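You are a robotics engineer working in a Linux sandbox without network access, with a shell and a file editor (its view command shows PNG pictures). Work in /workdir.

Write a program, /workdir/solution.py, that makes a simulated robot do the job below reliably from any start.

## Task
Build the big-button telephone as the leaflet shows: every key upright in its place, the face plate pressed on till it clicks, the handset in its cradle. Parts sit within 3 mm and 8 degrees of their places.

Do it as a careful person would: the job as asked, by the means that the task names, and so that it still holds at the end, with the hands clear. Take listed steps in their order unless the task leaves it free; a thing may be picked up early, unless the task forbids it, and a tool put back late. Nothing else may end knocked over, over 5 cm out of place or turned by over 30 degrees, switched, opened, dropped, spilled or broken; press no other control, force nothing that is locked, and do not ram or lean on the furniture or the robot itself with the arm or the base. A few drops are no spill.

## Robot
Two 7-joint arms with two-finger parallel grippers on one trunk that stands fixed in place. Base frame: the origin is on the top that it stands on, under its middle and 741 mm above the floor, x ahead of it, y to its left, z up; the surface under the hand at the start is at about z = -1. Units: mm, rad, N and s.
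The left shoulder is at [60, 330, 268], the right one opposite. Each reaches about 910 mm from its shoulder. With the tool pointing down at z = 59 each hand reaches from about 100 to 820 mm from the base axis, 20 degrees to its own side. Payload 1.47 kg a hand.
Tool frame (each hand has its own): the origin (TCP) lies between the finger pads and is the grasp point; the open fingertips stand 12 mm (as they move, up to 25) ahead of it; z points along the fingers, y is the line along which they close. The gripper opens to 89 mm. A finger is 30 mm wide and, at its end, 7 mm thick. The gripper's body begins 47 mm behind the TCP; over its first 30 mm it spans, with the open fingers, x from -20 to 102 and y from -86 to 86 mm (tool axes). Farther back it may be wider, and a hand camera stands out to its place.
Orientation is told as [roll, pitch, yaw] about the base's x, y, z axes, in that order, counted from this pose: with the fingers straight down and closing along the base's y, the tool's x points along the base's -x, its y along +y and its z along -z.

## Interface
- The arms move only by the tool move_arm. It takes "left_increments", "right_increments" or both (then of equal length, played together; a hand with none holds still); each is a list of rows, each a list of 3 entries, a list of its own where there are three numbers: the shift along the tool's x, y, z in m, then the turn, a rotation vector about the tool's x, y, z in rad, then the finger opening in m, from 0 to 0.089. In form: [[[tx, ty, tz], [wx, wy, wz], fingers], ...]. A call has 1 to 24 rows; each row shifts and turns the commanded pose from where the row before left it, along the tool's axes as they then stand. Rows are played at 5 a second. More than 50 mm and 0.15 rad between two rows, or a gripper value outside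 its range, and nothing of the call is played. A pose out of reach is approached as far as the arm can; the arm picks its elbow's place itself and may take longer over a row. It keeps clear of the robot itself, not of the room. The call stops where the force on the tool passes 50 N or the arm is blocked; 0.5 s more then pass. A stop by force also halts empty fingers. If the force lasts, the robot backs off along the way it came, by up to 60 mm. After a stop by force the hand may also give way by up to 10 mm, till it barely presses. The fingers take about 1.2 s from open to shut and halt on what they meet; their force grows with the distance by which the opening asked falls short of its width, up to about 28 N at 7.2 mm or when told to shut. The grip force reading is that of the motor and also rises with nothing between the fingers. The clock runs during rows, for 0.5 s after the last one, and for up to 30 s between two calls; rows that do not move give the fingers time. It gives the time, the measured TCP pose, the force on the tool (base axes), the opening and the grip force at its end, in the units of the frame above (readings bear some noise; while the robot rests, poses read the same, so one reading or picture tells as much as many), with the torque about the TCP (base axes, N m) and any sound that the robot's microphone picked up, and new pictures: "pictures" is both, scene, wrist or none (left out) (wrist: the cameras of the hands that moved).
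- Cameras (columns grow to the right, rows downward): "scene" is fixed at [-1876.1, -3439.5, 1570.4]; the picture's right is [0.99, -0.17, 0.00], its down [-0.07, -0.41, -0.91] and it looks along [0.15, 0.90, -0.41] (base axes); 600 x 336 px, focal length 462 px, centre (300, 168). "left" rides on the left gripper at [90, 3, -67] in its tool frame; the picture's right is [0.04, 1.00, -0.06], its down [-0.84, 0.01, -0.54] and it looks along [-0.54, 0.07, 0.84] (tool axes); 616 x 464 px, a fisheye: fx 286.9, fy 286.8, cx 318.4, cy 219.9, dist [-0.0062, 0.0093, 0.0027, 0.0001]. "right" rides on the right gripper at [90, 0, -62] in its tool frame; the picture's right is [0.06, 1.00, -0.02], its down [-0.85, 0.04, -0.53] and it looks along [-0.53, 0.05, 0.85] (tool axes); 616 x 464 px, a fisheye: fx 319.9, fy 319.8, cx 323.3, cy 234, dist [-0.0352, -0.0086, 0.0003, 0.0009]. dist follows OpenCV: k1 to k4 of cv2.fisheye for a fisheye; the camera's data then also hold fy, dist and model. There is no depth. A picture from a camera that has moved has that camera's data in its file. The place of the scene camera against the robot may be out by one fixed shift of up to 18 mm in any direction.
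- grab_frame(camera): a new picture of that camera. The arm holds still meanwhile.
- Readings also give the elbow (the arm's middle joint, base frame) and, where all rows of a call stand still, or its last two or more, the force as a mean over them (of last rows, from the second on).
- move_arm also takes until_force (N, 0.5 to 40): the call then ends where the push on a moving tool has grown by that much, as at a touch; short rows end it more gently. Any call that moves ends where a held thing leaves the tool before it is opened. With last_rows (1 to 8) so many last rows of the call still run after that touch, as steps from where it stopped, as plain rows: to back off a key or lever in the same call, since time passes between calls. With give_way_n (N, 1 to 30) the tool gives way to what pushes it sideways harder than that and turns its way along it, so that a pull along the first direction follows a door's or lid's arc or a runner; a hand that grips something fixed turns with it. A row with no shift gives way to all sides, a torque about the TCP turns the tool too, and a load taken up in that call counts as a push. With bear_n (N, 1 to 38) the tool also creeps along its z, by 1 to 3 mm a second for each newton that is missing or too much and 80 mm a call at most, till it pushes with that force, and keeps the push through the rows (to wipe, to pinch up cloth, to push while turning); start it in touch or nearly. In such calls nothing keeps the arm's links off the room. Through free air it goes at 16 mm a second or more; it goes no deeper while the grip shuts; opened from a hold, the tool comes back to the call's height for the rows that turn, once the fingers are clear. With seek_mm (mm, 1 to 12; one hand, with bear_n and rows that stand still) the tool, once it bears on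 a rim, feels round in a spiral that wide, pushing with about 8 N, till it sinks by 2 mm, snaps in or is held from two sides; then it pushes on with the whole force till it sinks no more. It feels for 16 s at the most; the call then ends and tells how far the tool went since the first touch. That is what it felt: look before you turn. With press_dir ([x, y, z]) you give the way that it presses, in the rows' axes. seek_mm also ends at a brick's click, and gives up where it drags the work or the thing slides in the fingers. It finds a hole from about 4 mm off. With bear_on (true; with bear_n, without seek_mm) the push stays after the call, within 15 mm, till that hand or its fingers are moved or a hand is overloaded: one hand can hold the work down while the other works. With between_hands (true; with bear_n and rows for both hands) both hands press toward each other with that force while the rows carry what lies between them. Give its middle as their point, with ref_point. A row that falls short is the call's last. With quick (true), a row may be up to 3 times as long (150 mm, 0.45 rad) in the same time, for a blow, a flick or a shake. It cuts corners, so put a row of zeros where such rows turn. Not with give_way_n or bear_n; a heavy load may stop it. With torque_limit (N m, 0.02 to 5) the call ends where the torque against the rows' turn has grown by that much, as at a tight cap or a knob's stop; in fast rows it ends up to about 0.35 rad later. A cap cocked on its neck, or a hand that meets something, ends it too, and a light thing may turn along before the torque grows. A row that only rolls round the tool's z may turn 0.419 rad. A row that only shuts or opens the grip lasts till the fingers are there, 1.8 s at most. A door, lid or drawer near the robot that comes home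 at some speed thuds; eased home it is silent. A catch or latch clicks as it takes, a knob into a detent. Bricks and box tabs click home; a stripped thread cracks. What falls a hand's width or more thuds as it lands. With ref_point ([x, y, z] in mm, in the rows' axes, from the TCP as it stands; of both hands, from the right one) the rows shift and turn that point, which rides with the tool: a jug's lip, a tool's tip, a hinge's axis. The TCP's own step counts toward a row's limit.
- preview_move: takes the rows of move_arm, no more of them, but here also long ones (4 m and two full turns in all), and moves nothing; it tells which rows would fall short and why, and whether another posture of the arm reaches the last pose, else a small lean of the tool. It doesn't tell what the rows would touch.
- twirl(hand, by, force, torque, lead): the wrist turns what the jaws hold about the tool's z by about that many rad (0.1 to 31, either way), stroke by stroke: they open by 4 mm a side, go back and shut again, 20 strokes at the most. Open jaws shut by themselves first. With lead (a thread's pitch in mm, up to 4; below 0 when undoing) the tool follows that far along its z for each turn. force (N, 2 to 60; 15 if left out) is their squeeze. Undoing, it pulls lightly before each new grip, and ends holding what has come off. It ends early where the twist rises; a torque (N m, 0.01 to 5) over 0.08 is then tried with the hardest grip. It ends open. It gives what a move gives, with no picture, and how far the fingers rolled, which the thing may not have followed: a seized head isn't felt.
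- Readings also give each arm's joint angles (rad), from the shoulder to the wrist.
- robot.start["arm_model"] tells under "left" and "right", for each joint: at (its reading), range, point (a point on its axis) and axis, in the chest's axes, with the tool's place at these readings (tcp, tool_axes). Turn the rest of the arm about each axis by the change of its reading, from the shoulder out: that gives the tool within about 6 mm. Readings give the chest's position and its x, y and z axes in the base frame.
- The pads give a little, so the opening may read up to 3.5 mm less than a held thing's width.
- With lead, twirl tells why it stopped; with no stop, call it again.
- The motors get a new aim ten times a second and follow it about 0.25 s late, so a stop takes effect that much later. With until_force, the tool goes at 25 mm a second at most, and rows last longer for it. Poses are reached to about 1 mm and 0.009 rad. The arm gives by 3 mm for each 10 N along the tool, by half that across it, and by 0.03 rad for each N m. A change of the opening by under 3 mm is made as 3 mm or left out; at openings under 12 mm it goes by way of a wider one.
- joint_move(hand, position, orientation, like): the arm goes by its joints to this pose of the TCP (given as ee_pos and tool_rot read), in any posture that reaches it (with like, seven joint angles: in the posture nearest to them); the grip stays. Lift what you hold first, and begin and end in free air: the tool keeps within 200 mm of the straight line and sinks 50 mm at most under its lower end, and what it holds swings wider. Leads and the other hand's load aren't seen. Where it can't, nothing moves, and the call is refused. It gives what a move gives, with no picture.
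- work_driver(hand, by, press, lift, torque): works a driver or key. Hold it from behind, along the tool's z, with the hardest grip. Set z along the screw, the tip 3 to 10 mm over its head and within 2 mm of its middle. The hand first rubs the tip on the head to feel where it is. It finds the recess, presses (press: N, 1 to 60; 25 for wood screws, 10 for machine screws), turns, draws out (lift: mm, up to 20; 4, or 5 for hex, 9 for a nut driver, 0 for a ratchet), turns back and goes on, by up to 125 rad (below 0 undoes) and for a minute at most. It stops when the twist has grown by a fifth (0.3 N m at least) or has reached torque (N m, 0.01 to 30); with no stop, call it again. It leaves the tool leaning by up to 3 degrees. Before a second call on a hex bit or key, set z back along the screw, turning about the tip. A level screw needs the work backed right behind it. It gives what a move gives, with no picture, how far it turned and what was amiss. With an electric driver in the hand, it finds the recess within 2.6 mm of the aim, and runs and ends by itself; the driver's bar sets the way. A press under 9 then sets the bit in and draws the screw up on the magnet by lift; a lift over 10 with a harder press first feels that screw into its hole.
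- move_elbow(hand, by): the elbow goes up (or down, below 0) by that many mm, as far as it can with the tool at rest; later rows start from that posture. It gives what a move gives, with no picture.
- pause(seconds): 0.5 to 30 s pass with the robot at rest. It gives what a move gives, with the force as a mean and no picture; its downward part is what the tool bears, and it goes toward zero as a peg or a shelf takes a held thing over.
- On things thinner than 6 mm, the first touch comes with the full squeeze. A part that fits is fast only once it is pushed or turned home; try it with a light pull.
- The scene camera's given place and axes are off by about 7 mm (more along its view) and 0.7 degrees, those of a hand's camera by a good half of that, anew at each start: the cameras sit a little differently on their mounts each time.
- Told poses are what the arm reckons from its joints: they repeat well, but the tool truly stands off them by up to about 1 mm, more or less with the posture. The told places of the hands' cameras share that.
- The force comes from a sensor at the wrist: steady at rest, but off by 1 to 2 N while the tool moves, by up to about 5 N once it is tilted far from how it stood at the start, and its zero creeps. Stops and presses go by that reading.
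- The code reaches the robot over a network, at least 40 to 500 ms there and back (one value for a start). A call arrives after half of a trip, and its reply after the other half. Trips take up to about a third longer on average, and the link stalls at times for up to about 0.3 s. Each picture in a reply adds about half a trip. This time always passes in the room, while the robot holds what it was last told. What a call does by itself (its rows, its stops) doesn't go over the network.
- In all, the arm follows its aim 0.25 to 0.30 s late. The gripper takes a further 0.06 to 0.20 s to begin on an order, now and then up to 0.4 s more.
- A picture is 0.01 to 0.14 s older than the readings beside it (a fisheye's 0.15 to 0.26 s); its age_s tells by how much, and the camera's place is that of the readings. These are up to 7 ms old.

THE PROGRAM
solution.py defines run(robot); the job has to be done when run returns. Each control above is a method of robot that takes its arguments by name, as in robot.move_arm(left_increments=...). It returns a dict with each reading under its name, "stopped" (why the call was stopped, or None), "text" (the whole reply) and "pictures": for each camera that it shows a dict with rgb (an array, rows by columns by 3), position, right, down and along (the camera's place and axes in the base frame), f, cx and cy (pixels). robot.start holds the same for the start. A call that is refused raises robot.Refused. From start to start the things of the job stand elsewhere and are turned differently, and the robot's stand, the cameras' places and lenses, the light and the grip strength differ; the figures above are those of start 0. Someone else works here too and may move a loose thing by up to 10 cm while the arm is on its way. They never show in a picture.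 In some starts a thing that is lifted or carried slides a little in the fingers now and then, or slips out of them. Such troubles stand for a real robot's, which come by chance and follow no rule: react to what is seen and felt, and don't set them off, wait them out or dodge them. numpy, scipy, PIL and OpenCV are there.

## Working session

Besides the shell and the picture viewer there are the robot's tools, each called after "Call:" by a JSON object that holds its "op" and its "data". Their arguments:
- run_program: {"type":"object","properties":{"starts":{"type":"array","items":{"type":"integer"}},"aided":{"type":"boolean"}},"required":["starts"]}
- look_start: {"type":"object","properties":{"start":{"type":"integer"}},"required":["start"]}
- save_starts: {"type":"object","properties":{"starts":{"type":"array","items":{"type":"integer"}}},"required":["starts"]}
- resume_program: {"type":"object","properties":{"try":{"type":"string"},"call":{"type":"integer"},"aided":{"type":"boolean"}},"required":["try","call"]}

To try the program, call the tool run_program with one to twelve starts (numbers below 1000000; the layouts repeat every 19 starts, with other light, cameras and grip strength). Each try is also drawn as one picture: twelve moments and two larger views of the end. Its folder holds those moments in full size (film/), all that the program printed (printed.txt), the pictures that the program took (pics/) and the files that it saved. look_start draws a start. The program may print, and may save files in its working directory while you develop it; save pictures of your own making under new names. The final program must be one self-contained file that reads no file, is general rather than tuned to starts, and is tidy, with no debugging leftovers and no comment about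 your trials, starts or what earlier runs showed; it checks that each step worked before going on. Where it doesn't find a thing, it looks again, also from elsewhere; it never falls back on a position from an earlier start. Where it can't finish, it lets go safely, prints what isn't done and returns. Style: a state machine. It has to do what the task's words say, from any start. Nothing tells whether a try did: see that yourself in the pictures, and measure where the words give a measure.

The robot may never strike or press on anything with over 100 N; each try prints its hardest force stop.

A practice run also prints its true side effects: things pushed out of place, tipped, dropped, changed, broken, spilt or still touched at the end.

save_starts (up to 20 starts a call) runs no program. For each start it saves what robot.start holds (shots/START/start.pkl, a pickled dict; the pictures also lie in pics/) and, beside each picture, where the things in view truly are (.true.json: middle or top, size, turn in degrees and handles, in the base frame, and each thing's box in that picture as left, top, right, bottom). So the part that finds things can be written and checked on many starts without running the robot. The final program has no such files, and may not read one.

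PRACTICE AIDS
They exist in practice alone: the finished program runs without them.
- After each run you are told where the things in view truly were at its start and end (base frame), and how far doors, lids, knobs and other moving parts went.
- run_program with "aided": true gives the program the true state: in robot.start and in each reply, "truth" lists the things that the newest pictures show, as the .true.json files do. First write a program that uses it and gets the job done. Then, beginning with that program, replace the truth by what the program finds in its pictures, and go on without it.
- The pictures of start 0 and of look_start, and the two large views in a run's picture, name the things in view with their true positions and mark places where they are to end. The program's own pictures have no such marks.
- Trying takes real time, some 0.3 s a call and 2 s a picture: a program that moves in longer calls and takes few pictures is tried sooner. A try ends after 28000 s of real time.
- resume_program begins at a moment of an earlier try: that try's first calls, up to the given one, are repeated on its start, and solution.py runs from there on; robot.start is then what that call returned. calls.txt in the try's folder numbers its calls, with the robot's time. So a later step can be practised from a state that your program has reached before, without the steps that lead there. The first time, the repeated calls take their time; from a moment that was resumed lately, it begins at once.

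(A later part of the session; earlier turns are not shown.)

```bash
cd /workdir && cat src/70_machine*
```

```text
# --------------------------------------------------------------------------- the state machine

class State(enum.Enum):
    SURVEY = "survey"
    CHOOSE = "choose"
    SEARCH = "search"
    INSPECT = "inspect"
    LOCATE = "locate"
    PICK = "pick"
    ALIGN = "align"
    INSERT = "insert"
    PRESS = "press"
    CHECK = "check"
    SET_ASIDE = "set_aside"
    REGROUP = "regroup"
    WITHDRAW = "withdraw"
    DONE = "done"


class Builder:
    """Each state is a method that does one step and gives the state that follows."""

    MOST_SETBACKS, MOST_STEPS = 14, 120
    LOOKOUTS = [(270, -90), (430, -60), (430, -310), (260, -320), (120, -150), (120, 130), (430, 180), (270, 400),
                (430, 430), (20, -170), (20, 170), (200, -480)]

    def __init__(self, robot):
        self.robot = robot
        self.arms = [Arm(robot, "left"), Arm(robot, "right")]
        self.bench = Bench(self.arms)
        self.planner = Planner(self.bench)
        self.arm = self.arms[1]
        self.part = self.grasp = self.close_up = self.target = self.last_seen = self.suspect = None
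        self.holding = self.housing_in_doubt = False
        self.setbacks, self.steps, self.visits = (collections.Counter() for _ in range(3))

    def run(self, state=State.SURVEY):
        while state is not State.DONE:
            state = trace_state(self, state)  # DEV
            if state is State.DONE: break  # DEV
            self.steps[self.part] += 1
            if self.steps[self.part] > self.MOST_STEPS:
                state = State.WITHDRAW
            try:
                state = getattr(self, state.value)()
            except (Setback, self.robot.Refused) as setback:
                state = self.recover(state, setback)

    def recover(self, state, setback):
        print(f"{self.part.name if self.part else 'housing'}, {state.value}: {setback}")
        self.setbacks[self.part] += 1
        if self.holding and self.arm.width < self.grasp.width / 2:
            self.holding = False
            self.part.forget()
        elif self.grasp:
            self.part.failed_grasps.append(self.grasp)
        if isinstance(setback, Missing):
            self.part.misses.append(self.last_seen)
            self.part.forget()
        if state is State.WITHDRAW:
            return State.DONE
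        if self.setbacks[self.part] > self.MOST_SETBACKS + self.holding:
            return State.WITHDRAW
        if self.holding:
            return State.ALIGN if state is State.INSERT and self.setbacks[self.part] % 2 else State.SET_ASIDE
        return State.SURVEY if self.part is None else State.INSPECT if state is State.REGROUP else State.REGROUP

    # ----- moves that the states share

    def travel(self, *targets, **options):
        """Takes the working hand to the first of the targets that there is a way to. Tells whether there was one."""
        opening = max(self.arm.opening, options.get("opening", 0))
        points = self.grasp.points() if self.holding else hand_points(round(opening))
        for target in targets:
            poses = self.planner.route(self.arm, target, points)
            if poses:
                self.follow(poses, **options)
                return True
        return bool(targets) and self.back_out(points) and self.travel(*targets, **options)

    def back_out(self, points):
        """If the hand is cornered, takes it back along the way it came, and tells so."""
        arm, way = self.arm, []
        if not arm.trail or self.planner.route(arm, arm.parking, points):
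            return False
        while arm.trail and norm(arm.trail[-1].p[:2] - OPEN_MIDDLE) > 80:
            way.append(self.planner.aloft(arm.trail.pop(), points, CRUISE_HEIGHT - 14))
        self.follow(arm.line(*(pose for pose in way if self.planner.is_free(arm, pose, points, 2.0))))
        trace("backed out", len(way))  # DEV
        arm.trail.clear()
        return True

    def follow(self, poses, **options):
        """Plays poses that lie in free air."""
        stopped = self.arm.play(poses, **options)
        if self.holding:
            self.last_seen = self.arm.pose(self.grasp.held.p)
        if stopped:
            raise Setback(stopped)
        self.arm.trust_readings()
        self.arm.trail.extend(poses)

    def park(self):
        if not self.travel(self.arm.parking, self.arm.parking.moved((-40, 0, 0))):
            raise Setback("no way to park the hand")

    def use(self, arm):
        """Changes hands. The idle arm turns its shoulder's bulge out of the other's way."""
        if arm is not self.arm:
            self.park()
            self.arm.swivel(TUCKED_SWIVEL)
            self.arm = arm
        if arm.tucked:
            arm.swivel(0.0)

    def look_from(self, arm, poses, opening=WIDE_OPEN):
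        """A view from the first of these tool poses that the arm gets to, or None."""
        poses = list(poses)
        if poses:
            self.use(arm)
        return arm.look() if self.travel(*poses, opening=opening, picture=True) else None

    def look_at(self, spot, *offsets, arms=None):
        """A view of a spot from the first of these offsets that a hand's camera gets to, or None."""
        for arm in arms or sorted(self.arms, key=lambda arm: -arm.outward * spot[1] - 150 * (arm is self.arm)):
            view = self.look_from(arm, sum((self.planner.sights(arm, spot, spot + offset) for offset in offsets), []))
            if view:
                return view
        return None

    def refit_housing(self, view, part_pose):
        """The housing has some play in its brackets. Tells False if a view that should show it does not."""
        housing, blocks = self.bench.housing, self.bench.seated_blocks() + self.part.blocks(part_pose)
        if np.sum(housing.edges_in(view, blocks)[:, 2] >= 0) < 40:
            trace("refit hidden")  # DEV
            return True
        before = housing.pose
        share = housing.refit([view], (2, 2, 0.5, 0.02, 1e-5), (8, 4, 2, 2), blocks=blocks, least_share=0.5)
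        trace("refit %.2f" % share, housing.pose, housing.pose.p - before.p, len(housing.edges_in(view, blocks)))  # DEV
        housing.pose, self.housing_in_doubt = housing.pose.at_height(before.p[2]), share < 0.5
        return not self.housing_in_doubt

    def feel_deck(self):
        """Touches the housing's deck, and makes the heights that the camera tells agree with those of the fingertips."""
        arm, housing = self.arm, self.bench.housing
        spot = housing.spot(Housing.BARE_SPOT).raised(tip_length(0.0))
        poses = [spot @ Pose(R=tool_axes(yaw)) for yaw in (np.pi / 2, -np.pi / 2)]
        poses.sort(key=lambda pose: abs(arm.twist(pose)))
        if not self.travel(*(pose.raised(14) for pose in poses), opening=0.0, settle=3):
            raise Setback("no way to the housing's deck")
        arm.go(arm.aim.raised(-24), step=3.0, until_force=3.0)
        arm.play([], settle=2, bear_n=5.0)
        error = (arm.pose.p[2] - spot.p[2]) * UP
        trace("deck felt", error[2])  # DEV
        self.follow(arm.line(arm.aim.raised(15)))
        if norm(error) > 4:
            raise Setback("the deck is not felt where it was seen")
        housing.pose = housing.pose.moved(error)
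        arm.mount_error = arm.mount_error.moved(error @ (arm.pose @ arm.camera_in_tool).R)

    # ----- states

    def survey(self):
        """Finds the housing and the leaflet, learns how each camera sits, and notes the parts in view."""
        bench, stances, overviews, scales = self.bench, self.planner.stances, [], []
        for arm in self.arms:
            side, shift = arm.outward, 40 * spin(2.4 * self.setbacks[None])[0] * min(self.setbacks[None], 2)
            view = self.look_from(arm, stances(arm, shift + (290.0, 40 + 150 * side, 400.0), (0.2 * side, 0.25)))
            housing = view and Housing.find(view)
            if not housing:
                raise Setback("the housing does not show")
            bench.housing, views = housing, [view]
            for yaw, lean, back, height in ((0.0, 0.5, 0, 150), (1.4, -0.2, 110, 130), (2.8, 0.15, 60, 140)):
                eye = housing.pose.p + spin(side * yaw) @ (-back, 0, height)
                views.append(self.look_from(arm, stances(arm, eye, (side * yaw, lean), (side * (yaw + 0.3), lean))))
            share = housing.refit(list(filter(None, views)), (10, 10, 10, 0.05, 0.05), (30, 20, 12, 8, 4, 2, 2),
                                  mount_leeway=(4, 0.01), least_share=0.55)
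            trace("CAL %.2f" % share, housing.pose, "%.4f" % housing.scale, arm.mount_error.p, turn_vector(arm.mount_error.R) * 100)  # DEV
            if share < 0.55 or not all(views):
                raise Setback("the views of the housing do not agree")
            self.feel_deck()
            overviews.append(view)
            scales.append(housing.scale)
        attitudes = [(housing.pose.yaw + yaw, -0.45) for yaw in (np.pi / 2, 1.3)]
        view = self.look_from(arm, stances(arm, housing.pose((0, 10, 320)), *attitudes))
        if not view:
            raise Setback("no view of the leaflet")
        bench.leaflet, bench.overviews = Leaflet.find(view, housing), overviews
        bench.fixtures.append(bench.leaflet)
        housing.scale = np.mean(scales)
        bench.lay_out()
        for view in overviews[::-1]:
            bench.notice(view, [part for part in bench.parts if not part.pose and part not in bench.keys], housing.floor)
        return State.CHOOSE

    def choose(self):
        for arm in self.arms:
            arm.clicked = False
        self.part = next((part for part in self.bench.parts if not part.seated), None)
        self.grasp = self.last_seen = None
        return State.INSPECT if self.part else State.WITHDRAW

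    def search(self):
        """Looks for the part where it was last seen, then from the lookouts all over the table."""
        bench, part, housing = self.bench, self.part, self.bench.housing
        spots = sorted(self.LOOKOUTS, key=lambda spot: self.visits[spot])
        if self.last_seen is not None:
            spots = [tuple(self.last_seen[:2])] + sorted(spots, key=lambda spot: norm(self.last_seen[:2] - spot))
        for spot in spots:
            view = self.look_at(np.r_[spot, housing.floor] + 30 * spin(2.4 * self.visits[spot])[0], 225 * UP)
            self.visits[spot] += 1
            if not view:
                continue
            bench.notice(view, [other for other in bench.parts if not (other.pose or other.seated)], housing.floor)
            over_housing = part.handled and norm(housing.pose.p[:2] - spot) < 200
            for level in [housing.floor] + [housing.pose.p[2] + 3] * bool(over_housing):
                if not part.pose:
                    bench.notice(view, [part], level, TILTS)
            if part.pose:
                return State.INSPECT
            self.suspect = bench.dark_patch(view, part, spot) if part.handled and part in bench.keys else None
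            if self.suspect is not None:
                return State.LOCATE
        self.setbacks[part] += 2
        part.least_certainty, part.misses = part.least_certainty - 0.06, []
        raise Setback("not found")

    def inspect(self):
        """Looks at the part from close by, with the hand turned as it will take it."""
        part, bench = self.part, self.bench
        if not part.pose:
            return State.SEARCH
        self.last_seen = self.suspect = part.pose(part.size * UP / 2)
        if bench.lies_awry(part):
            return State.LOCATE
        inward, expected = np.r_[OPEN_MIDDLE - part.pose.p[:2], 0.0], part.pose
        offsets = [(170 + part.size.max() / 4) * UP + share * inward for share in (0.0, 0.2, 0.4)]
        for grasp in itertools.islice(self.planner.grasps(part, self.arms, self.arm), 8):
            self.grasp, viewpoints = grasp, () if grasp.rough else self.planner.viewpoints(grasp)
            self.close_up = (self.look_from(grasp.arm, viewpoints, grasp.opening)
                             or self.look_at(expected.p, *offsets, arms=[grasp.arm]))
            if self.close_up:
                break
        else:
            part.forget()
            raise Setback("out of reach")
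        part.forget()
        bench.notice(self.close_up, bench.keys, expected.p[2] if part in bench.keys else bench.housing.floor)
        if part not in bench.keys:
            pose, share = part.settle(expected, self.close_up)
            share -= part.colour_misfit(self.close_up, pose)
            trace("inspect %.2f" % share, pose)  # DEV
            if share > min(0.7, part.least_certainty):
                bench.note(part, part.right_way_round(self.close_up, pose), share)
        if not part.pose:
            raise Missing("not where it was")
        if part.PRESS and bench.is_started(part):
            return State.PRESS
        return State.INSPECT if norm(part.pose.p - expected.p) > 30 or bench.lies_awry(part) else State.PICK

    def locate(self):
        """Finds out how a key lies that has dropped; it may be on its side or on its face."""
        part, bench = self.part, self.bench
        spot = np.r_[self.suspect[:2], bench.housing.pose.p[2]]
        offsets = [spin(swerve) @ offset for offset in ((100, 0, 148), (90, 0, 210)) for swerve in (0.0, 0.7, -0.7)]
        views = list(filter(None, [self.look_at(spot, *offsets @ spin(side)) for side in (2.1, 0.0, -2.1)]))
        for view in views[:1]:
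            bench.notice(view, bench.keys, bench.housing.floor)
        part.pose = bench.find_tumbled(views, part, spot) if len(views) > 1 else None
        if not part.pose:
            part.misses.append(spot)
            return State.SEARCH
        if bench.is_started(part):
            return State.PRESS
        part.tumbled = bench.lies_awry(part)
        return State.PICK if part.tumbled else State.INSPECT

    def pick(self):
        """Measures the part once more from just above it, and takes it."""
        part = self.part
        for grasp in itertools.islice(self.planner.grasps(part, self.arms if part.tumbled else [self.arm], self.arm), 10):
            self.use(grasp.arm)
            arm, tool = grasp.arm, grasp.tool_for(part.pose)
            way = self.planner.route(arm, tool.raised(part.grip_depth + 14), hand_points(grasp.opening))
            if way and arm.can_follow(way + [tool]):
                break
            part.failed_grasps.append(grasp)
        else:
            raise Setback("no way to take it")
        self.grasp = grasp
        self.follow(way, opening=grasp.opening, settle=3, picture=not part.tumbled)
        if not part.tumbled:
            pose, share = part.measure([self.close_up, arm.look()])
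            trace("pick %.2f" % share, pose, trace_error(part, pose))  # DEV
            if share < 0.55:
                raise Setback("it has moved")
            part.pose, tool = pose, grasp.tool_for(pose)
        trace("grasp lean %.2f width %.1f open %d rough %d left %.2f" % (grasp.lean, grasp.width, grasp.opening, grasp.rough, (grasp.resting_tool @ grasp.held).tilt))  # DEV
        self.follow(arm.line(tool.at_height(max(arm.aim.p[2], tool.p[2] + 12))))
        unloaded = arm.force
        if arm.go(tool, step=8.0, until_force=5.0):
            if arm.pose.p[2] - tool.p[2] > part.grip_depth - 3.5:
                raise Setback("the fingers met something")
            arm.go(arm.aim.raised(1.5))
        self.take_up()
        if grasp.rough and norm(arm.force - unloaded) > 2.6:
            arm.go(tool, step=4.0, until_force=8.0)
            self.let_go(grasp.opening)
            raise Setback("it is caught on something")
        return State.SET_ASIDE if grasp.rough else State.ALIGN

    def take_up(self):
        """Shuts the fingers and lifts. A part that chatters when it is clamped on its rest is lifted as they shut."""
        part, arm, grasp = self.part, self.arm, self.grasp
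        grasp.close_on(part.pose)
        part.handled = True
        if part.CHATTERS:
            arm.grip(grasp.width + 3)
            arm.go(arm.aim.raised(6.0), step=1.5, opening=0.0)
        else:
            arm.grip(0.0)
        if abs(arm.width - grasp.width + 0.5) > (0.4 * grasp.width if grasp.rough else 3.0):
            arm.grip(grasp.opening)
            raise Missing("the fingers did not close on it as they should")
        if grasp.rough:
            grasp.width = arm.width
        self.holding, part.misses = True, []
        self.follow(arm.line(arm.aim.raised(14), step=7.0))

    def measure_hold(self, view):
        """Sees how the part sits between the fingers now; it may have slid or swung there."""
        grasp, best = self.grasp, (None, 0.0)
        for held in grasp.slides():
            pose, share = self.part.fit(view.tool @ held, [view], (0.6, 0.3, 2, 0.01, 0.05, 0.01), 6.0, view.tool.R)
            if share > best[1] + 0.05:
                best = view.tool.inverse() @ pose, share
            if share > 0.8:
                break
        held, share = best
        trace("hold %.2f" % share, "d", held.p - grasp.held.p, "deg", np.degrees(turn_vector(held.R @ grasp.held.R.T)), trace_error(self.part, view.tool @ held)) if held else None  # DEV
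        if share < 0.55:
            raise Setback("it does not sit in the fingers as it did")
        grasp.held = held

    def align(self):
        """Carries the part over its seat and measures it against the housing there."""
        part, arm, grasp = self.part, self.arm, self.grasp
        for _, yaw in self.planner.placings(grasp, arm.twist_now()):
            above = self.bench.housing.spot(part.SEAT * (1, 1, 0) + part.HOVER) @ Pose(R=spin(yaw))
            if self.travel(grasp.tool_for(above), picture=True):
                break
        else:
            raise Setback("held so, it cannot be brought to its seat")
        view = arm.look()
        self.measure_hold(view)
        if abs(grasp.lean) > MOST_LEAN:
            return State.SET_ASIDE
        if not self.refit_housing(view, view.tool @ grasp.held):
            raise Setback("the housing is not seen where it was")
        self.target = grasp.tool_for(self.bench.seat(part) @ Pose(R=spin(yaw)))
        return State.INSERT

    def insert(self):
        """Lowers the part into its seat as far as the fingers have room, and lets go."""
        part, arm, grasp, target = self.part, self.arm, self.grasp, self.target
        entry, fingers = part.scale * part.ENTRY, hand_points(round(grasp.width))
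        neighbours = self.bench.seated_blocks() if part in self.bench.keys else []
        rest = next(height for height in np.arange(part.RELEASE, 30, 0.25) if clearance(target.raised(height)(fingers), neighbours) > 0)
        if entry - rest < 1.2:
            raise Setback("held too deep to go in beside its neighbours")

        def height():
            return arm.pose.p[2] - target.p[2]

        self.follow(arm.line(target.at_height(arm.aim.p[2]), target.raised(entry + 4), step=12.0), settle=1)
        for _ in range(2):
            if arm.correction(target):
                self.follow([arm.correction(target)], settle=1)
        trace("over", (arm.pose @ grasp.held).p - (target @ grasp.held).p, np.degrees(turn_vector(arm.pose.R @ target.R.T)), "entry %.1f rest %.1f" % (entry, rest))  # DEV
        bottom = target.p[2] + (rest or -4.0)
        arm.go(arm.aim.at_height(bottom), step=3.0, until_force=5.0)
        trace("height %.1f" % height(), arm.force)  # DEV
        if height() > max(rest + 1.0, 2.5):
            arm.bear(6.0)
            trace("height after push %.1f" % height(), arm.force, arm.pose.p - target.p)  # DEV
            if height() > entry - 2.0:
                arm.seek()
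                trace("height after seek %.1f" % height(), arm.force, arm.pose.p - target.p)  # DEV
            arm.ease()
            if height() > max(entry - 2.0, rest + 1.0):
                arm.go(arm.aim.raised(12), step=6.0)
                raise Setback("it does not go in")
        self.let_go(grasp.width + 3)
        return State.PRESS if part.PRESS else State.CHECK

    def let_go(self, opening):
        arm = self.arm
        arm.play([], opening=opening, settle=4, give_way_n=1.5)
        self.holding = self.part.tumbled = False
        self.part.pose = arm.pose @ self.grasp.held
        self.follow(arm.line(arm.aim.raised(self.part.grip_depth + 5), step=8.0))

    def press(self):
        """Pushes the part home with the fingertips, giving way sideways so that it stays straight."""
        part, arm = self.part, self.arm
        spot, opening = part.PRESS
        top = self.bench.seat(part) @ Pose(part.scale * np.array(spot) + tip_length(opening) * UP)
        homes = [top @ Pose(R=tool_axes(grip[0] + flip)) for grip in part.GRIPS for flip in (0.0, np.pi)]
        home = min(homes, key=lambda pose: abs(arm.twist(pose) - arm.twist_now()))
        above = home.raised(part.scale * part.ENTRY + 4)
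        if norm(arm.aim.p[:2] - home.p[:2]) < 8 and norm(turn_vector(arm.aim.R @ home.R.T)) < 0.3:
            self.follow(arm.line(above), opening=opening, settle=3)
        elif not self.travel(above, opening=opening, settle=3):
            raise Setback("no way to press it")
        arm.go(home.raised(-6), step=4.0, until_force=3.0)
        heights = [arm.pose.p[2] - home.p[2]]
        for force in (10.0, 18.0, 26.0, 33.0, 38.0):
            if heights[-1] < -4:
                break
            nearly_home = heights[-1] < 0.8 and not part.CLICKS
            arm.bear(force - 4 * nearly_home)
            heights.append(arm.pose.p[2] - home.p[2])
            at_rest = heights[-1] < 1.2 and heights[-2] - heights[-1] < 0.6
            if heights[-1] > part.ENTRY - 1.5 or (arm.clicked if part.CLICKS else at_rest):
                break
        trace("press", np.round(heights, 1), arm.force, arm.clicked)  # DEV
        arm.ease()
        self.follow(arm.line(arm.aim.raised(15)))
        if heights[-1] < -4:
            raise Missing("the fingers do not meet it")
        if abs(heights[-1]) > 1.8:
            raise Setback("it is not home")
        return State.CHECK

    def check(self):
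        """Sees whether the part sits in its place, with a second look from elsewhere if in doubt."""
        part, bench = self.part, self.bench
        self.follow(self.arm.line(self.arm.aim.at_height(bench.housing.pose.p[2] + 75)), opening=60.0, picture=True)
        for look in (self.arm.look, lambda: self.look_at(bench.seat(part).p, 165 * UP)):
            view = look()
            if view and self.refit_housing(view, bench.seat(part)) and bench.shows_seated(view, part):
                part.seated = True
                return State.CHOOSE
        raise Setback("it is not seen in its place")

    def set_aside(self):
        """Puts the part down on a free spot of the mat, as upright as the hand can turn it, to take it anew."""
        part, arm, grasp = self.part, self.arm, self.grasp
        for tool in itertools.islice(self.planner.resting_places(grasp), 6):
            if self.travel(tool.raised(22)):
                arm.go(tool.raised(-12), step=4.0, until_force=3.0)
                self.let_go(grasp.width + 16)
                if part.pose.tilt < 0.7:
                    part.pose = Pose(part.pose.p, spin(part.pose.yaw)).at_height(self.bench.housing.floor + part.LIES_AT)
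                return State.REGROUP
        raise Setback("no free spot to put it down")

    def regroup(self):
        """Gets ready for another attempt: eases the arm's posture and, if need be, finds the housing anew."""
        if self.arm.elbow_swing > 0.8:
            self.park()
            self.arm.swivel(0.0)
        view = self.housing_in_doubt and self.look_at(self.bench.housing.pose.p, 280 * UP)
        if view:
            self.bench.find_housing_again(view)
        return State.INSPECT

    def withdraw(self):
        """Tells what is left undone, puts down what the hand still holds, and takes the hand away."""
        for part in self.bench.parts:
            if not part.seated:
                print(f"Not done: the {part.name} is not in its place.")
        if not self.bench.parts:
            print("Not done: the housing could not be measured, so nothing is built.")
        if self.holding:
            self.arm.go(self.arm.aim.at_height(self.bench.housing.floor), step=5.0, until_force=3.0)
            self.let_go(self.grasp.opening)
        self.park()
        return State.DONE


def run(robot):
    Builder(robot).run()
```

```bash
cd /workdir && cat src/45_parts*
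```

```text
# --------------------------------------------------------------------------- the parts

TILTS = [np.zeros(3)] + [0.4 * spin(k * np.pi / 3)[0] for k in range(6)]
MOST_TILT = 0.8
MOST_LEAN = 0.25


class Part:
    """A loose part. Its frame lies in the middle of its underside; the sizes of each kind are for scale 1.

    SEAT is its place in the housing's frame and ENTRY the height over it at which it begins to go in.
    FACE is the height of the edges that it is searched by. TURNS leave it looking as it did. Each of
    its GRIPS gives the tool's yaw, the x and y between the fingertips, and the width between them;
    the fingertips come down to GRIP_LEVEL, and DEEPER if they lean. It is measured against the housing
    from HOVER over its seat and let go at RELEASE over it. PRESS gives the spot where it is pushed home
    and the opening of the fingers for that. TINTS bound how much greener than red and than blue it is.
    The share of its edges that has to fit is CERTAIN where it lies loose and SHOWING in its seat.
    """

    SIZE = SEAT = ENTRY = FACE = EDGES = GRIPS = GRIP_LEVEL = PRESS = TINTS = None
    TURNS = (0.0, np.pi)
    RAISED = ()
    LIES_AT = RELEASE = 0.0
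    HOVER = (0.0, 0.0, 22.0)
    CLICKS = CHATTERS = PALE = False
    CERTAIN, SHOWING = 0.8, 0.55

    def __init__(self, name, scale):
        self.name, self.scale, self.size = name, scale, scale * np.array(self.SIZE)
        self.grip_depth = self.size[2] - scale * self.GRIP_LEVEL
        self.pose, self.certainty = None, 0.0
        self.handled = self.seated = self.tumbled = False
        self.least_certainty, self.misses = self.CERTAIN, []
        self.failed_grasps = []

    def forget(self):
        self.pose, self.certainty, self.tumbled = None, 0.0, False

    def is_ruled_out(self, pose):
        """Tells whether the part was twice thought to be there, and was not."""
        return sum(norm((pose.p - miss)[:2]) < 15 for miss in self.misses) >= 2

    def edges(self, eye):
        hidden = [Box(*corners).hides(eye, self.EDGES[:, :3], -0.3) for corners in self.RAISED]
        return self.EDGES[~np.any(hidden, axis=0)] if hidden else self.EDGES

    def blocks(self, pose):
        x, y, z = self.SIZE
        body = (-x / 2, -y / 2, 0), (x / 2, y / 2, self.FACE if self.RAISED else z)
        return [Box(*(self.scale * np.array(corners)), pose) for corners in (body, *self.RAISED)]

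    def holds(self):
        """Ways to pinch the part where it lies, as (tool's pose, width, drawback, whether the hold is a rough one)."""
        for (yaw, x, y, width), flip, lean in itertools.product(self.GRIPS, (0.0, np.pi), LEANS):
            tool = self.pose @ pinch(self.scale * np.array([x, y, self.GRIP_LEVEL]), yaw + flip, lean, self.scale * width)
            off_centre = norm(np.subtract((x, y), self.GRIPS[0][1:3]))
            yield tool, self.scale * width, 12 * abs(lean) + off_centre / 5, abs(lean) > MOST_LEAN

    def fit(self, pose, views, leeway, reach, axes=np.eye(3), blocks=()):
        """Fits a pose, whose edges may be `reach` mm out, to the views. Gives it with the least share that fits.

        `leeway` tells how far the part may be shifted along the axes and turned about them.
        The told place of each earlier view may be a little out against that of the last.
        """
        models, pivot = [], pose(self.scale * self.FACE * UP)
        for view in views:
            edges = self.edges(pose.local(view.camera.p) / self.scale)
            models.append(edges[view.sees(pose(self.scale * edges[:, :3]), blocks)])
            if len(models[-1]) < 0.3 * len(edges):
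                return pose, 0.0
        cameras, leeway = [view.camera for view in views], np.r_[leeway, [0.3] * 3 * (len(views) - 1)]

        def arrange(unknowns):
            motion = Pose(pivot + axes @ unknowns[:3], turn(axes @ unknowns[3:6])) @ Pose(-pivot)
            earlier = [Pose(camera.p + shift, camera.R) for camera, shift in zip(cameras, unknowns[6:].reshape(-1, 3))]
            return motion @ pose, self.scale, earlier + cameras[-1:]

        sharpness, best = max(view.pixels_per_mm(pivot) for view in views), (pose, 0.0)
        for widest in (reach / 3, reach):
            radii = np.maximum(np.ceil(widest * sharpness * 0.65 ** np.arange(6)), 2)
            unknowns, shares = fit_edges(views, models, arrange, leeway, radii)
            if min(shares) > best[1] + 0.02:
                best = arrange(unknowns)[0], min(shares)
        return best

    def measure(self, views):
        """Where the part lies by two views. A tilt too small to be told from none is taken for none."""
        pose, share = self.fit(self.pose, views, (5, 5, 6, 0.2, 0.2, 0.1), 6.0)
        trace("free %.2f" % share, pose)  # DEV
        if pose.tilt * self.size.max() < 2.4:
            face = Pose().raised(self.scale * self.FACE)
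            level = Pose(pose(face.p), spin(pose.yaw)) @ face.inverse()
            return self.fit(level, views, (5, 5, 6, 1e-5, 1e-5, 0.1), 1.0)
        return pose, share

    def settle(self, rough, view, tilts=TILTS):
        """Fits a roughly known pose to a view, trying these tilts as long as it fits badly."""
        reach, face = 4 + self.size.max() / 15, Pose(rough(self.scale * self.FACE * UP))
        best = self.fit(rough, [view], (10, 10, 4, 0.06, 0.06, 0.2), reach)
        for tilt in tilts:
            if best[1] > 0.88:
                break
            pose = face.moved(0.0, tilt) @ face.inverse() @ rough
            for _ in range(2):
                pose, share = self.fit(pose, [view], (10, 10, 8, 0.3, 0.3, 0.2), reach)
            if share > best[1] + 0.05 and pose.tilt < MOST_TILT:
                best = pose, share
        return best

    def search(self, view, floor, tilts):
        """Looks all over a view for this part, lying face up. Gives (pose, certainty), the likeliest first."""
        found, face = [], self.scale * self.FACE
        spacing, radius = max(self.size.max() / 60, 1.3), self.size.max() / 2
        yaws = np.arange(0, 2 * np.pi / len(self.TURNS), 1.5 * spacing / radius)
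        plane, outline = Pose().raised(floor + self.LIES_AT + face), self.edges(1e3 * UP)
        for pose, _ in find_outlines(view, outline, plane, yaws, spacing, 5, [self.scale]):
            pose, share = self.settle(pose.raised(-face), view, tilts)
            if view.sees(pose(self.scale * outline[:, :3])).mean() > 0.7:
                found.append((self.right_way_round(view, pose), share - self.colour_misfit(view, pose)))
        return sorted(found, key=lambda entry: -entry[1])

    def right_way_round(self, view, pose):
        """The pose, turned as the print on the part tells where its edges do not."""
        return pose

    def colour_misfit(self, view, pose):
        """How far the colour of what shows on the part's top is from an even one within its TINTS."""
        top = plane_grid(pose @ Pose(self.size * UP), *0.36 * self.size[:2], 2.5)
        red, green, blue = np.log(np.maximum(view.colours(top)[view.sees(top)], 0) + 10).T
        if not self.TINTS or not len(green):
            return 0.0
        self.last = np.median(green - red), np.median(green - blue), np.std(red - blue), np.std(green)  # DEV
        excesses = [np.std(green) - 0.17]
        for tint, (low, high) in zip((green - red, green - blue), self.TINTS):
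            excesses += [low - np.median(tint), np.median(tint) - high, 3 * (np.std(tint) - 0.05)]
        return 3 * max(0.0, *excesses)


class Board(Part):
    SIZE, FACE, LIES_AT = (105.9, 51.7, 10.0), 1.7, 7.0
    SEAT, ENTRY, SHOWING = Housing.BOARD_POCKET - 11.4 * UP, 11.4, 0.35
    TURNS, PALE = (0.0,), True
    RAISED = [((-36.4, -16.3, 1.7), (36.4, 16.3, 10.0))]
    GRIPS, GRIP_LEVEL = [(0.0, 0.0, 0.0, 32.6)], 3.2
    EDGES = np.vstack([rectangle_edges(FACE * UP, SIZE, LESS_GREEN, 2.5),
                       rectangle_edges(10.0 * UP, (72.7, 32.7), ANY_CHANGE, 8.0),
                       circle_edges(np.array([45.2, 13.4, 9.8]), 3.8, LESS_BLUE, 10),
                       circle_edges(np.array([-45.2, -13.4, 9.8]), 3.8, LESS_BLUE, 10)])
    CHIPS = np.array([(-28.8, 21.0, FACE), (47.4, -8.7, FACE), (22.5, 0.6, FACE), (17.1, -22.2, FACE)])

    def right_way_round(self, view, pose):
        return max((pose, pose @ Pose(R=spin(np.pi))),
                   key=lambda turned: np.sum(view.colours(turned(self.scale * self.CHIPS)) @ LESS_GREEN))


class Speaker(Part):
    SIZE, FACE = (34.4, 34.4, 11.0), 11.0
    SEAT, ENTRY = Housing.SPEAKER_RING, 3.8
    TURNS = tuple(np.arange(12) * np.pi / 6)
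    GRIPS, GRIP_LEVEL = [(yaw, 0.0, 0.0, 34.2) for yaw in TURNS[:6]], 4.5
    PRESS = (0.0, 0.0, FACE), 18.0
    EDGES = np.vstack([circle_edges(FACE * UP, 17.2, DARKER), circle_edges(FACE * UP, 15.2, LIGHTER),
                       circle_edges(FACE * UP, 4.3, DARKER, 16)])


class Display(Part):
    SIZE, FACE = (66.9, 26.8, 17.3), 17.3
    SEAT, ENTRY = Board.SEAT + Board.FACE * UP, 8.3
    GRIPS, GRIP_LEVEL = [(0.0, x, 0.0, 26.8) for x in (0.0, -22.0, 22.0)], 9.5
    PRESS = (0.0, 0.0, FACE), 13.0
    PALE, CERTAIN, TINTS = True, 0.68, ((-0.2, 0.17), (0.05, 0.42))
    EDGES = np.vstack([rectangle_edges(FACE * UP, SIZE, ANY_CHANGE, 2.0),
                       rectangle_edges(FACE * UP, (61.6, 21.2), LESS_YELLOW, 2.5)])

    def edges(self, eye):
        """Close under the hand the shiny frame mirrors the fingers, so that any colour may show on it."""
        return self.EDGES if eye[2] > 130 else self.EDGES * (np.arange(12) < 9)


class Plate(Part):
    SIZE, FACE, LIES_AT = (121.4, 175.3, 16.2), 3.0, 6.0
    SEAT, ENTRY = np.array([33.7, 0.35, 0.0]), 13.0
    TURNS = (0.0,)
    RAISED = [((-43.0, 21.2, 3.0), (43.0, 34.8, 16.2))]
    GRIPS, GRIP_LEVEL = [(0.0, 0.0, 28.0, 13.6)], 5.8
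    PRESS = (0.0, 28.0, 16.2), 0.0
    CLICKS = CHATTERS = True
    EDGES = np.vstack([rectangle_edges(FACE * UP, SIZE, ANY_CHANGE),
                       rectangle_edges(np.array([0.0, 54.6, FACE]), (69.0, 28.9), LIGHTER)]
                      + [rectangle_edges(np.array([32.0 * i, 3.6 - 25.0 * j, 3.0]), (27.1, 20.4), LIGHTER, 7.0)
                         for i in (-1, 0, 1) for j in range(4)])


class Handset(Part):
    SIZE, FACE = (46.0, 178.0, 40.0), 34.0
    SEAT, ENTRY = Housing.SPEAKER_RING - 7.7 * UP, 7.7
    GRIPS, GRIP_LEVEL = [(np.pi / 2, 0.0, y, 46.0) for y in (0.0, -20.0, 20.0)], 20.0
    HOVER = (-70.0, 0.0, 30.0)
    PALE, CERTAIN, TINTS = True, 0.9, ((-0.22, 0.12), (-0.15, 0.35))
    CORE = np.array([(x, end * y, z) for x in (-21, 21) for end in (-1, 1)
                     for y, z in ((0.5, 38.0), (73.0, 34.0), (87.0, 22.0), (86.0, 2.0))])

    def edges(self, eye):
        edges = outline_edges(self.CORE, 2.0, eye, ANY_CHANGE, 3.0)
        return edges[(edges[:, 2] > 15) | (abs(edges[:, 1]) > 46)]


LEGENDS = """\
                   |                   |        ..         |          ...      |                   |                   |
       .+++:       |      .:+++:.      |      :++++:.      |         .+++:     |    .:++:++++:     |       :::::.      |
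     .:####:       |     :+#####+:     |    .+######+.     |        .+###:     |    .########+     |     .:#####+.     |
    .+#####:       |    .+##+++##+.    |    :###+:+##+     |        :####:     |    .##++++++:     |     :###++##:     |
    .##:+##:       |    :##+. .+##.    |    :##:  :##+.    |       .#####:     |    :##+           |    .+#+. .+#:     |
    .:. +##:       |    .:+:   +##:    |    .::.  .##+.    |      .+#++##:     |    :##:           |    :##:   ..      |
        +##:       |          .+##.    |        ..:##+     |      :##::##:     |    :##+:++:.      |    :##:.::.       |
        +##:       |         .+##+.    |       :+###+.     |     .##: :##:     |    :#######+:     |    +##+####+.     |
        +##:       |        .+##+.     |       :###+:      |    .+#+. :##:     |    :###++###+.    |    +####+###+.    |
        +##:       |       .+##+:      |       .:++##+     |    :##.  :##:     |    :++:. .+##:    |    +##+..:+##.    |
        +##:       |      :+##+.       |          .+##.    |   .+#+:::+##+:.   |           +##:    |    :##:   +##:    |
        +##:       |     :+##:.        |    :::    +##:    |   :###########:   |     ..    :##:    |    :##:   +##:    |
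        +##:       |    .+##:.         |   .+##:  .+##:    |   .++++++####+.   |    +#+.  .+##:    |    :##+. .+##:    |
    ..::+##:::.    |    :###+:++::.    |    :###+++##+.    |    ......+##:.    |    +##+::+##+.    |    .+##+:+##+.    |
    :#########+    |    +#########:    |    .+######+:     |          :##:     |    .+######+:     |     .+######:     |
    .+##+##+##+    |    :+++++++++:    |      :++++:.      |          :++:     |     .:+##++.      |      .++##+:      |
      .. ......    |     ..........    |        ...        |           ..      |       ....        |        ...        |
                   |    :: .::. .::.   |   .::..::..:::.   |    .:::... ...    |    .:.......      |  .:..:.:....::.   |
                   |   .:+.:+:::::..   |   ::.::::..::.    |    ::...::::::    |     :::::.::      |  :+::+:+::::::+.  |
   .++++++++++:    |   :++::+:+:+.     |   :: ::+:..+::.   |    ::.::++++::    |     ::++:.::      |  .+::+::::::..:.  |
    .:.::.::::.    |   :::::::+:+::.   |   :+:::::..:..    |    :::+:+::+::    |   .::::::::+..    |  .:+:::::+::..:.  |
                   |   :..:.:::..::.   |   .::...:...      |    .:::.:..::.    |   .::.:..::++:    |  ..:.:...:..::.   |
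                   |                   |                   |                   |                   |                   |
                   |         .         |                   |                   |                   |        .    .     |
    :+++++++++:    |      ::+++:.      |      .:+++:       |                   |      .:+++:.      |       :+.  :+.    |
    :#########+    |     :######+:     |     :######+      |                   |     .+#####+.     |       +#. .+#.    |
    :+++++++##:    |    .###::+##+.    |    .###+++##:     |        ..         |    .+##+++##:     |      .++. .#+     |
          .+#+.    |    :##+  .+##.    |    :##+. :##+.    |        +#.        |    .##+. :##+.    |     ..#+. :#+     |
          :##:     |    :##+  .+##.    |    +##:   +##.    |      :++#++.      |    :##:  .+##.    |    :++##++###+.   |
         .##+.     |    .+#+. :##+.    |    +##:   +##:    |      :####+.      |    :##:   +##:    |    +###++###++.   |
         +##:      |     :+##+##+.     |    :##+  .+##:    |      .+###.       |    +##:   +##:    |     .+#. .++.     |
        :##+       |     .+#####+.     |    :###+:+###:    |      .#++#:       |    +##:   +##:    |     .++  .#+      |
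       .+##.       |    .+#+:::##+.    |     +#####+##:    |       :..:.       |    +##:   +##:    |     :#+. :#+.     |
       :##+.       |    :##:   +##:    |      :+++:+##:    |                   |    :##:   +##:    |   .+###++###+:    |
       +##:        |    +##:   :##:    |           +##.    |                   |    :##:  .+##.    |   .+##+++##++:    |
      .+##.        |    +##:   +##:    |    .++:  :##+.    |                   |    .##+. .##+.    |    .++. .#+..     |
      .##+.        |    :##+:.:###:    |    .###::+##:     |                   |     +##+:+##:     |    .#+  .#+       |
      :##+         |    .+#######:     |     :######+.     |                   |     .+#####+.     |    :#:  :#:       |
      :##+         |     .:+++++:.     |      :++++:.      |                   |      .++++:.      |    :+.  :+.       |
       ...         |        ...        |         .         |                   |        ...        |     .    .        |
   .:.........:.   |   .::::. ::. ..   |...:..:......:..:: |                   |        ..         |                   |
  .::::::::::::.   |    :+.+:.+:+.:.   |.::+::::+:.:::..:: |     .. ..  ..     |       .:+:        |     ..........    |
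  .+:::.::+:::::   |    :: :: :::::.   |.+::::.:+: .+: .:. |   .:+++++++++:    |       .:+:.       |    :+++++++++:    |
  .:. :::::.::::   |    :+ ::.+.:+:    | :+:+:.::: .:..::. |    ::::::::::.    |        .:.        |    .:::::::::.    |
       .:     .    |    .. .::: .:.    | ::.:...... . .:::.|                   |         .         |                   |
                   |                   |                   |                   |                   |                   |
"""


def legend_picture(number, spacing, half, yaw=0.0):
    """A key's legend on a square grid as that of plane_grid, and where on the grid the key's top is."""
    block, column = divmod(number, 6)
    lines = LEGENDS.splitlines()[23 * block:23 * block + 23][::-1]
    drawn = np.array([[" .:+#".index(mark) / 4 for mark in line[20 * column:20 * column + 19]] for line in lines])
    x, y, _ = plane_grid(Pose(R=spin(-yaw)), half, half, spacing).astype(np.float32).transpose(2, 0, 1)
    picture = cv2.remap(drawn.astype(np.float32), x / 0.75 + 9, y / 0.75 + 11, cv2.INTER_CUBIC)
    return picture, (abs(x) < 11.0) & (abs(y) < 8.0)


class Key(Part):
    SIZE, FACE = (25.9, 18.9, 13.2), 13.2
    ENTRY, CERTAIN = 9.8, 0.86
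    TURNS = (0.0,)
    GRIPS, GRIP_LEVEL = [(0.0, 0.0, 0.0, 19.0), (np.pi / 2, 0.0, 0.0, 26.0)], 7.1
    RELEASE, PRESS = 5.5, ((0.0, 0.0, FACE), 0.0)
    CORE = Box((-10.95, -7.45, 1.8), (10.95, 7.45, 11.1)).corners
    STEM = np.array([(-3.4, -2.3, -1.0), (3.4, 2.3, 9.5)])
    SIGNS = "123456789*0#"

    def __init__(self, number, scale):
        super().__init__(f"key {self.SIGNS[number]}", scale)
        row, column = divmod(number, 3)
        self.number, self.SEAT = number, Housing.KEYPAD + np.r_[Housing.KEY_PITCH * (column - 1, 1.5 - row), 0.8]
        picture = cv2.GaussianBlur(legend_picture(number, 0.1, 9.0)[0], (0, 0), 2)
        rims = cv2.findContours(np.uint8(picture > 0.45), cv2.RETR_LIST, cv2.CHAIN_APPROX_NONE)[0]
        x, y = np.vstack(rims)[::9, 0].T
        slope_y, slope_x = np.gradient(picture)
        inward = np.column_stack([slope_x[y, x], slope_y[y, x], 0 * x])
        bold = norm(inward, axis=1) > 0.048
        inward /= norm(inward, axis=1, keepdims=True)
        self.legend = np.column_stack([0.1 * x - 9, 0.1 * y - 9, 0 * x + self.FACE, np.cross(UP, inward), inward,
                                       np.tile(LIGHTER, (len(x), 1))])[bold]

    def edges(self, eye):
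        outline = outline_edges(self.CORE, 2.0, eye, LIGHTER, 1.4)
        return np.vstack([outline, self.legend]) if eye[2] - self.FACE > 0.25 * norm(eye) else outline

    def holds(self):
        """A key may lie any way up. Rough holds take what stands highest of it, even askew, with the pads upright."""
        if not self.tumbled:
            yield from (hold for hold in super().holds() if not hold[-1])
        surface = self.blocks(self.pose)[0].surface(2.0)
        axes = [axis for axis in np.vstack([self.pose.R.T, -self.pose.R.T]) if abs(axis[2]) < 0.6]
        for axis, askew, depth in itertools.product(axes, (0.0, 0.35, -0.35), (9.5, 7.0, 4.5, 3.0)):
            yaw, level = np.arctan2(-axis[0], axis[1]) + askew, surface[:, 2].max() - depth
            upper = surface[surface[:, 2] > level] @ spin(yaw)
            across, width = (upper[:, 1].min() + upper[:, 1].max()) / 2, np.ptp(upper[:, 1])
            for lean, aside in itertools.product(LEANS, (0.0, 9.0, -9.0)):
                tool = pinch(spin(yaw) @ (upper[:, 0].mean() + aside, across, level), yaw, lean, width)
                yield tool, width, 16 + 12 * np.hypot(askew, axis[2]) - depth + (4 + abs(aside)) * (abs(lean) + 0.3), True


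class LegendReader:
    """Finds keys in a view and tells them apart by their legends."""

    SPACING, HALF, SHIFTS = 0.75, 13.5, 5
    YAWS = np.radians(np.arange(0, 360, 7.5))

    def __init__(self, scale):
        self.scale = scale
        drawn = [legend_picture(number, self.SPACING, self.HALF, yaw) for number in range(12) for yaw in self.YAWS]
        self.side = len(drawn[0][0])
        self.masks = np.array([mask.ravel() for _, mask in drawn[:len(self.YAWS)]], np.float32)
        bank = np.array([cv2.GaussianBlur(picture, (0, 0), 0.7) for picture, _ in drawn]).reshape(12, *self.masks.shape)
        bank = self.masks * (bank - ((bank * self.masks).sum(2) / self.masks.sum(1))[..., None])
        self.bank = bank / norm(bank, axis=2, keepdims=True)

    def read(self, view, top):
        """Reads a key's top that lies near the origin of the frame `top`.

        Gives (certainty, number, pose) for the best reading and for the best one the other way round.
        """
        spacing = self.SPACING * self.scale
        half = spacing * (self.side // 2 + self.SHIFTS)
        grey = view.colours(plane_grid(top, half, half, spacing)).min(2)
        patches = np.lib.stride_tricks.sliding_window_view(grey - grey.mean(), (self.side, self.side))
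        patches = patches.reshape(-1, self.side ** 2).T
        spread = self.masks @ patches ** 2 - (self.masks @ patches) ** 2 / self.masks.sum(1)[:, None]
        scores, readings = self.bank @ patches / np.sqrt(np.maximum(spread, 0) + 1000), []
        for _ in range(2):
            number, yaw, shift = np.unravel_index(scores.argmax(), scores.shape)
            y, x = np.array(divmod(shift, 2 * self.SHIFTS + 1)) - self.SHIFTS
            pose = top @ Pose((spacing * x, spacing * y, -self.scale * Key.FACE), spin(self.YAWS[yaw]))
            readings.append((float(scores.max()), int(number), pose))
            scores[:, np.cos(self.YAWS - self.YAWS[yaw]) > -0.9] = 0.0
        return readings

    def prints(self, view, floor):
        """The spots in a view that look like light print on a dark key."""
        grid = view.grid_on(Pose().raised(floor + self.scale * Key.FACE), self.scale)
        grey = np.maximum(view.colours(grid), 0).mean(2)
        ground = cv2.morphologyEx(grey, cv2.MORPH_OPEN, disc(9))
        likeness = cv2.GaussianBlur(grey - ground, (0, 0), 3.5) / (cv2.dilate(ground, disc(11)) + 10) * view.sees(grid)
        return [grid[cell] for cell in peaks_of(likeness, 40, 12) if likeness[cell] > 0.18]

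    def confirm(self, view, key, pose):
        """How well the legend that shows there agrees with a key in this pose."""
        for likeness, number, legend in self.read(view, pose @ Pose(key.size * UP)):
            if number == key.number and legend.R[:, 0] @ pose.R[:, 0] > 0.95:
                return likeness
        return 0.0

    def identify(self, view, spot, keys):
        """Gives (certainty, key, pose) for the key whose legend and outline fit best at a spot."""
        best = 0.0, None, None
        for tilts in (TILTS[:1], TILTS):
            pairs = sorted((self.read(view, Pose(spot, turn(tilt))) for tilt in tilts), key=lambda pair: -pair[0][0])
            clearest, _, pose = pairs[0][0]
            spot = pose(self.scale * Key.FACE * UP)
            for likeness, number, rough in itertools.chain(*pairs[:2]):
                key = keys[number]
                if likeness > max(0.7, clearest - 0.12) and view.sees(rough(key.scale * key.CORE[1::2])).all():
                    pose, share = key.settle(rough, view, TILTS[:1])
                    certainty = 0.3 * share + 0.7 * self.confirm(view, key, pose)
                    if certainty > best[0]:
                        best = certainty, key, pose
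                        self.last = (certainty - 0.3 * share) / 0.7, share  # DEV
            if best[0] > 0.935 or clearest < 0.5:
                break
        return best
```

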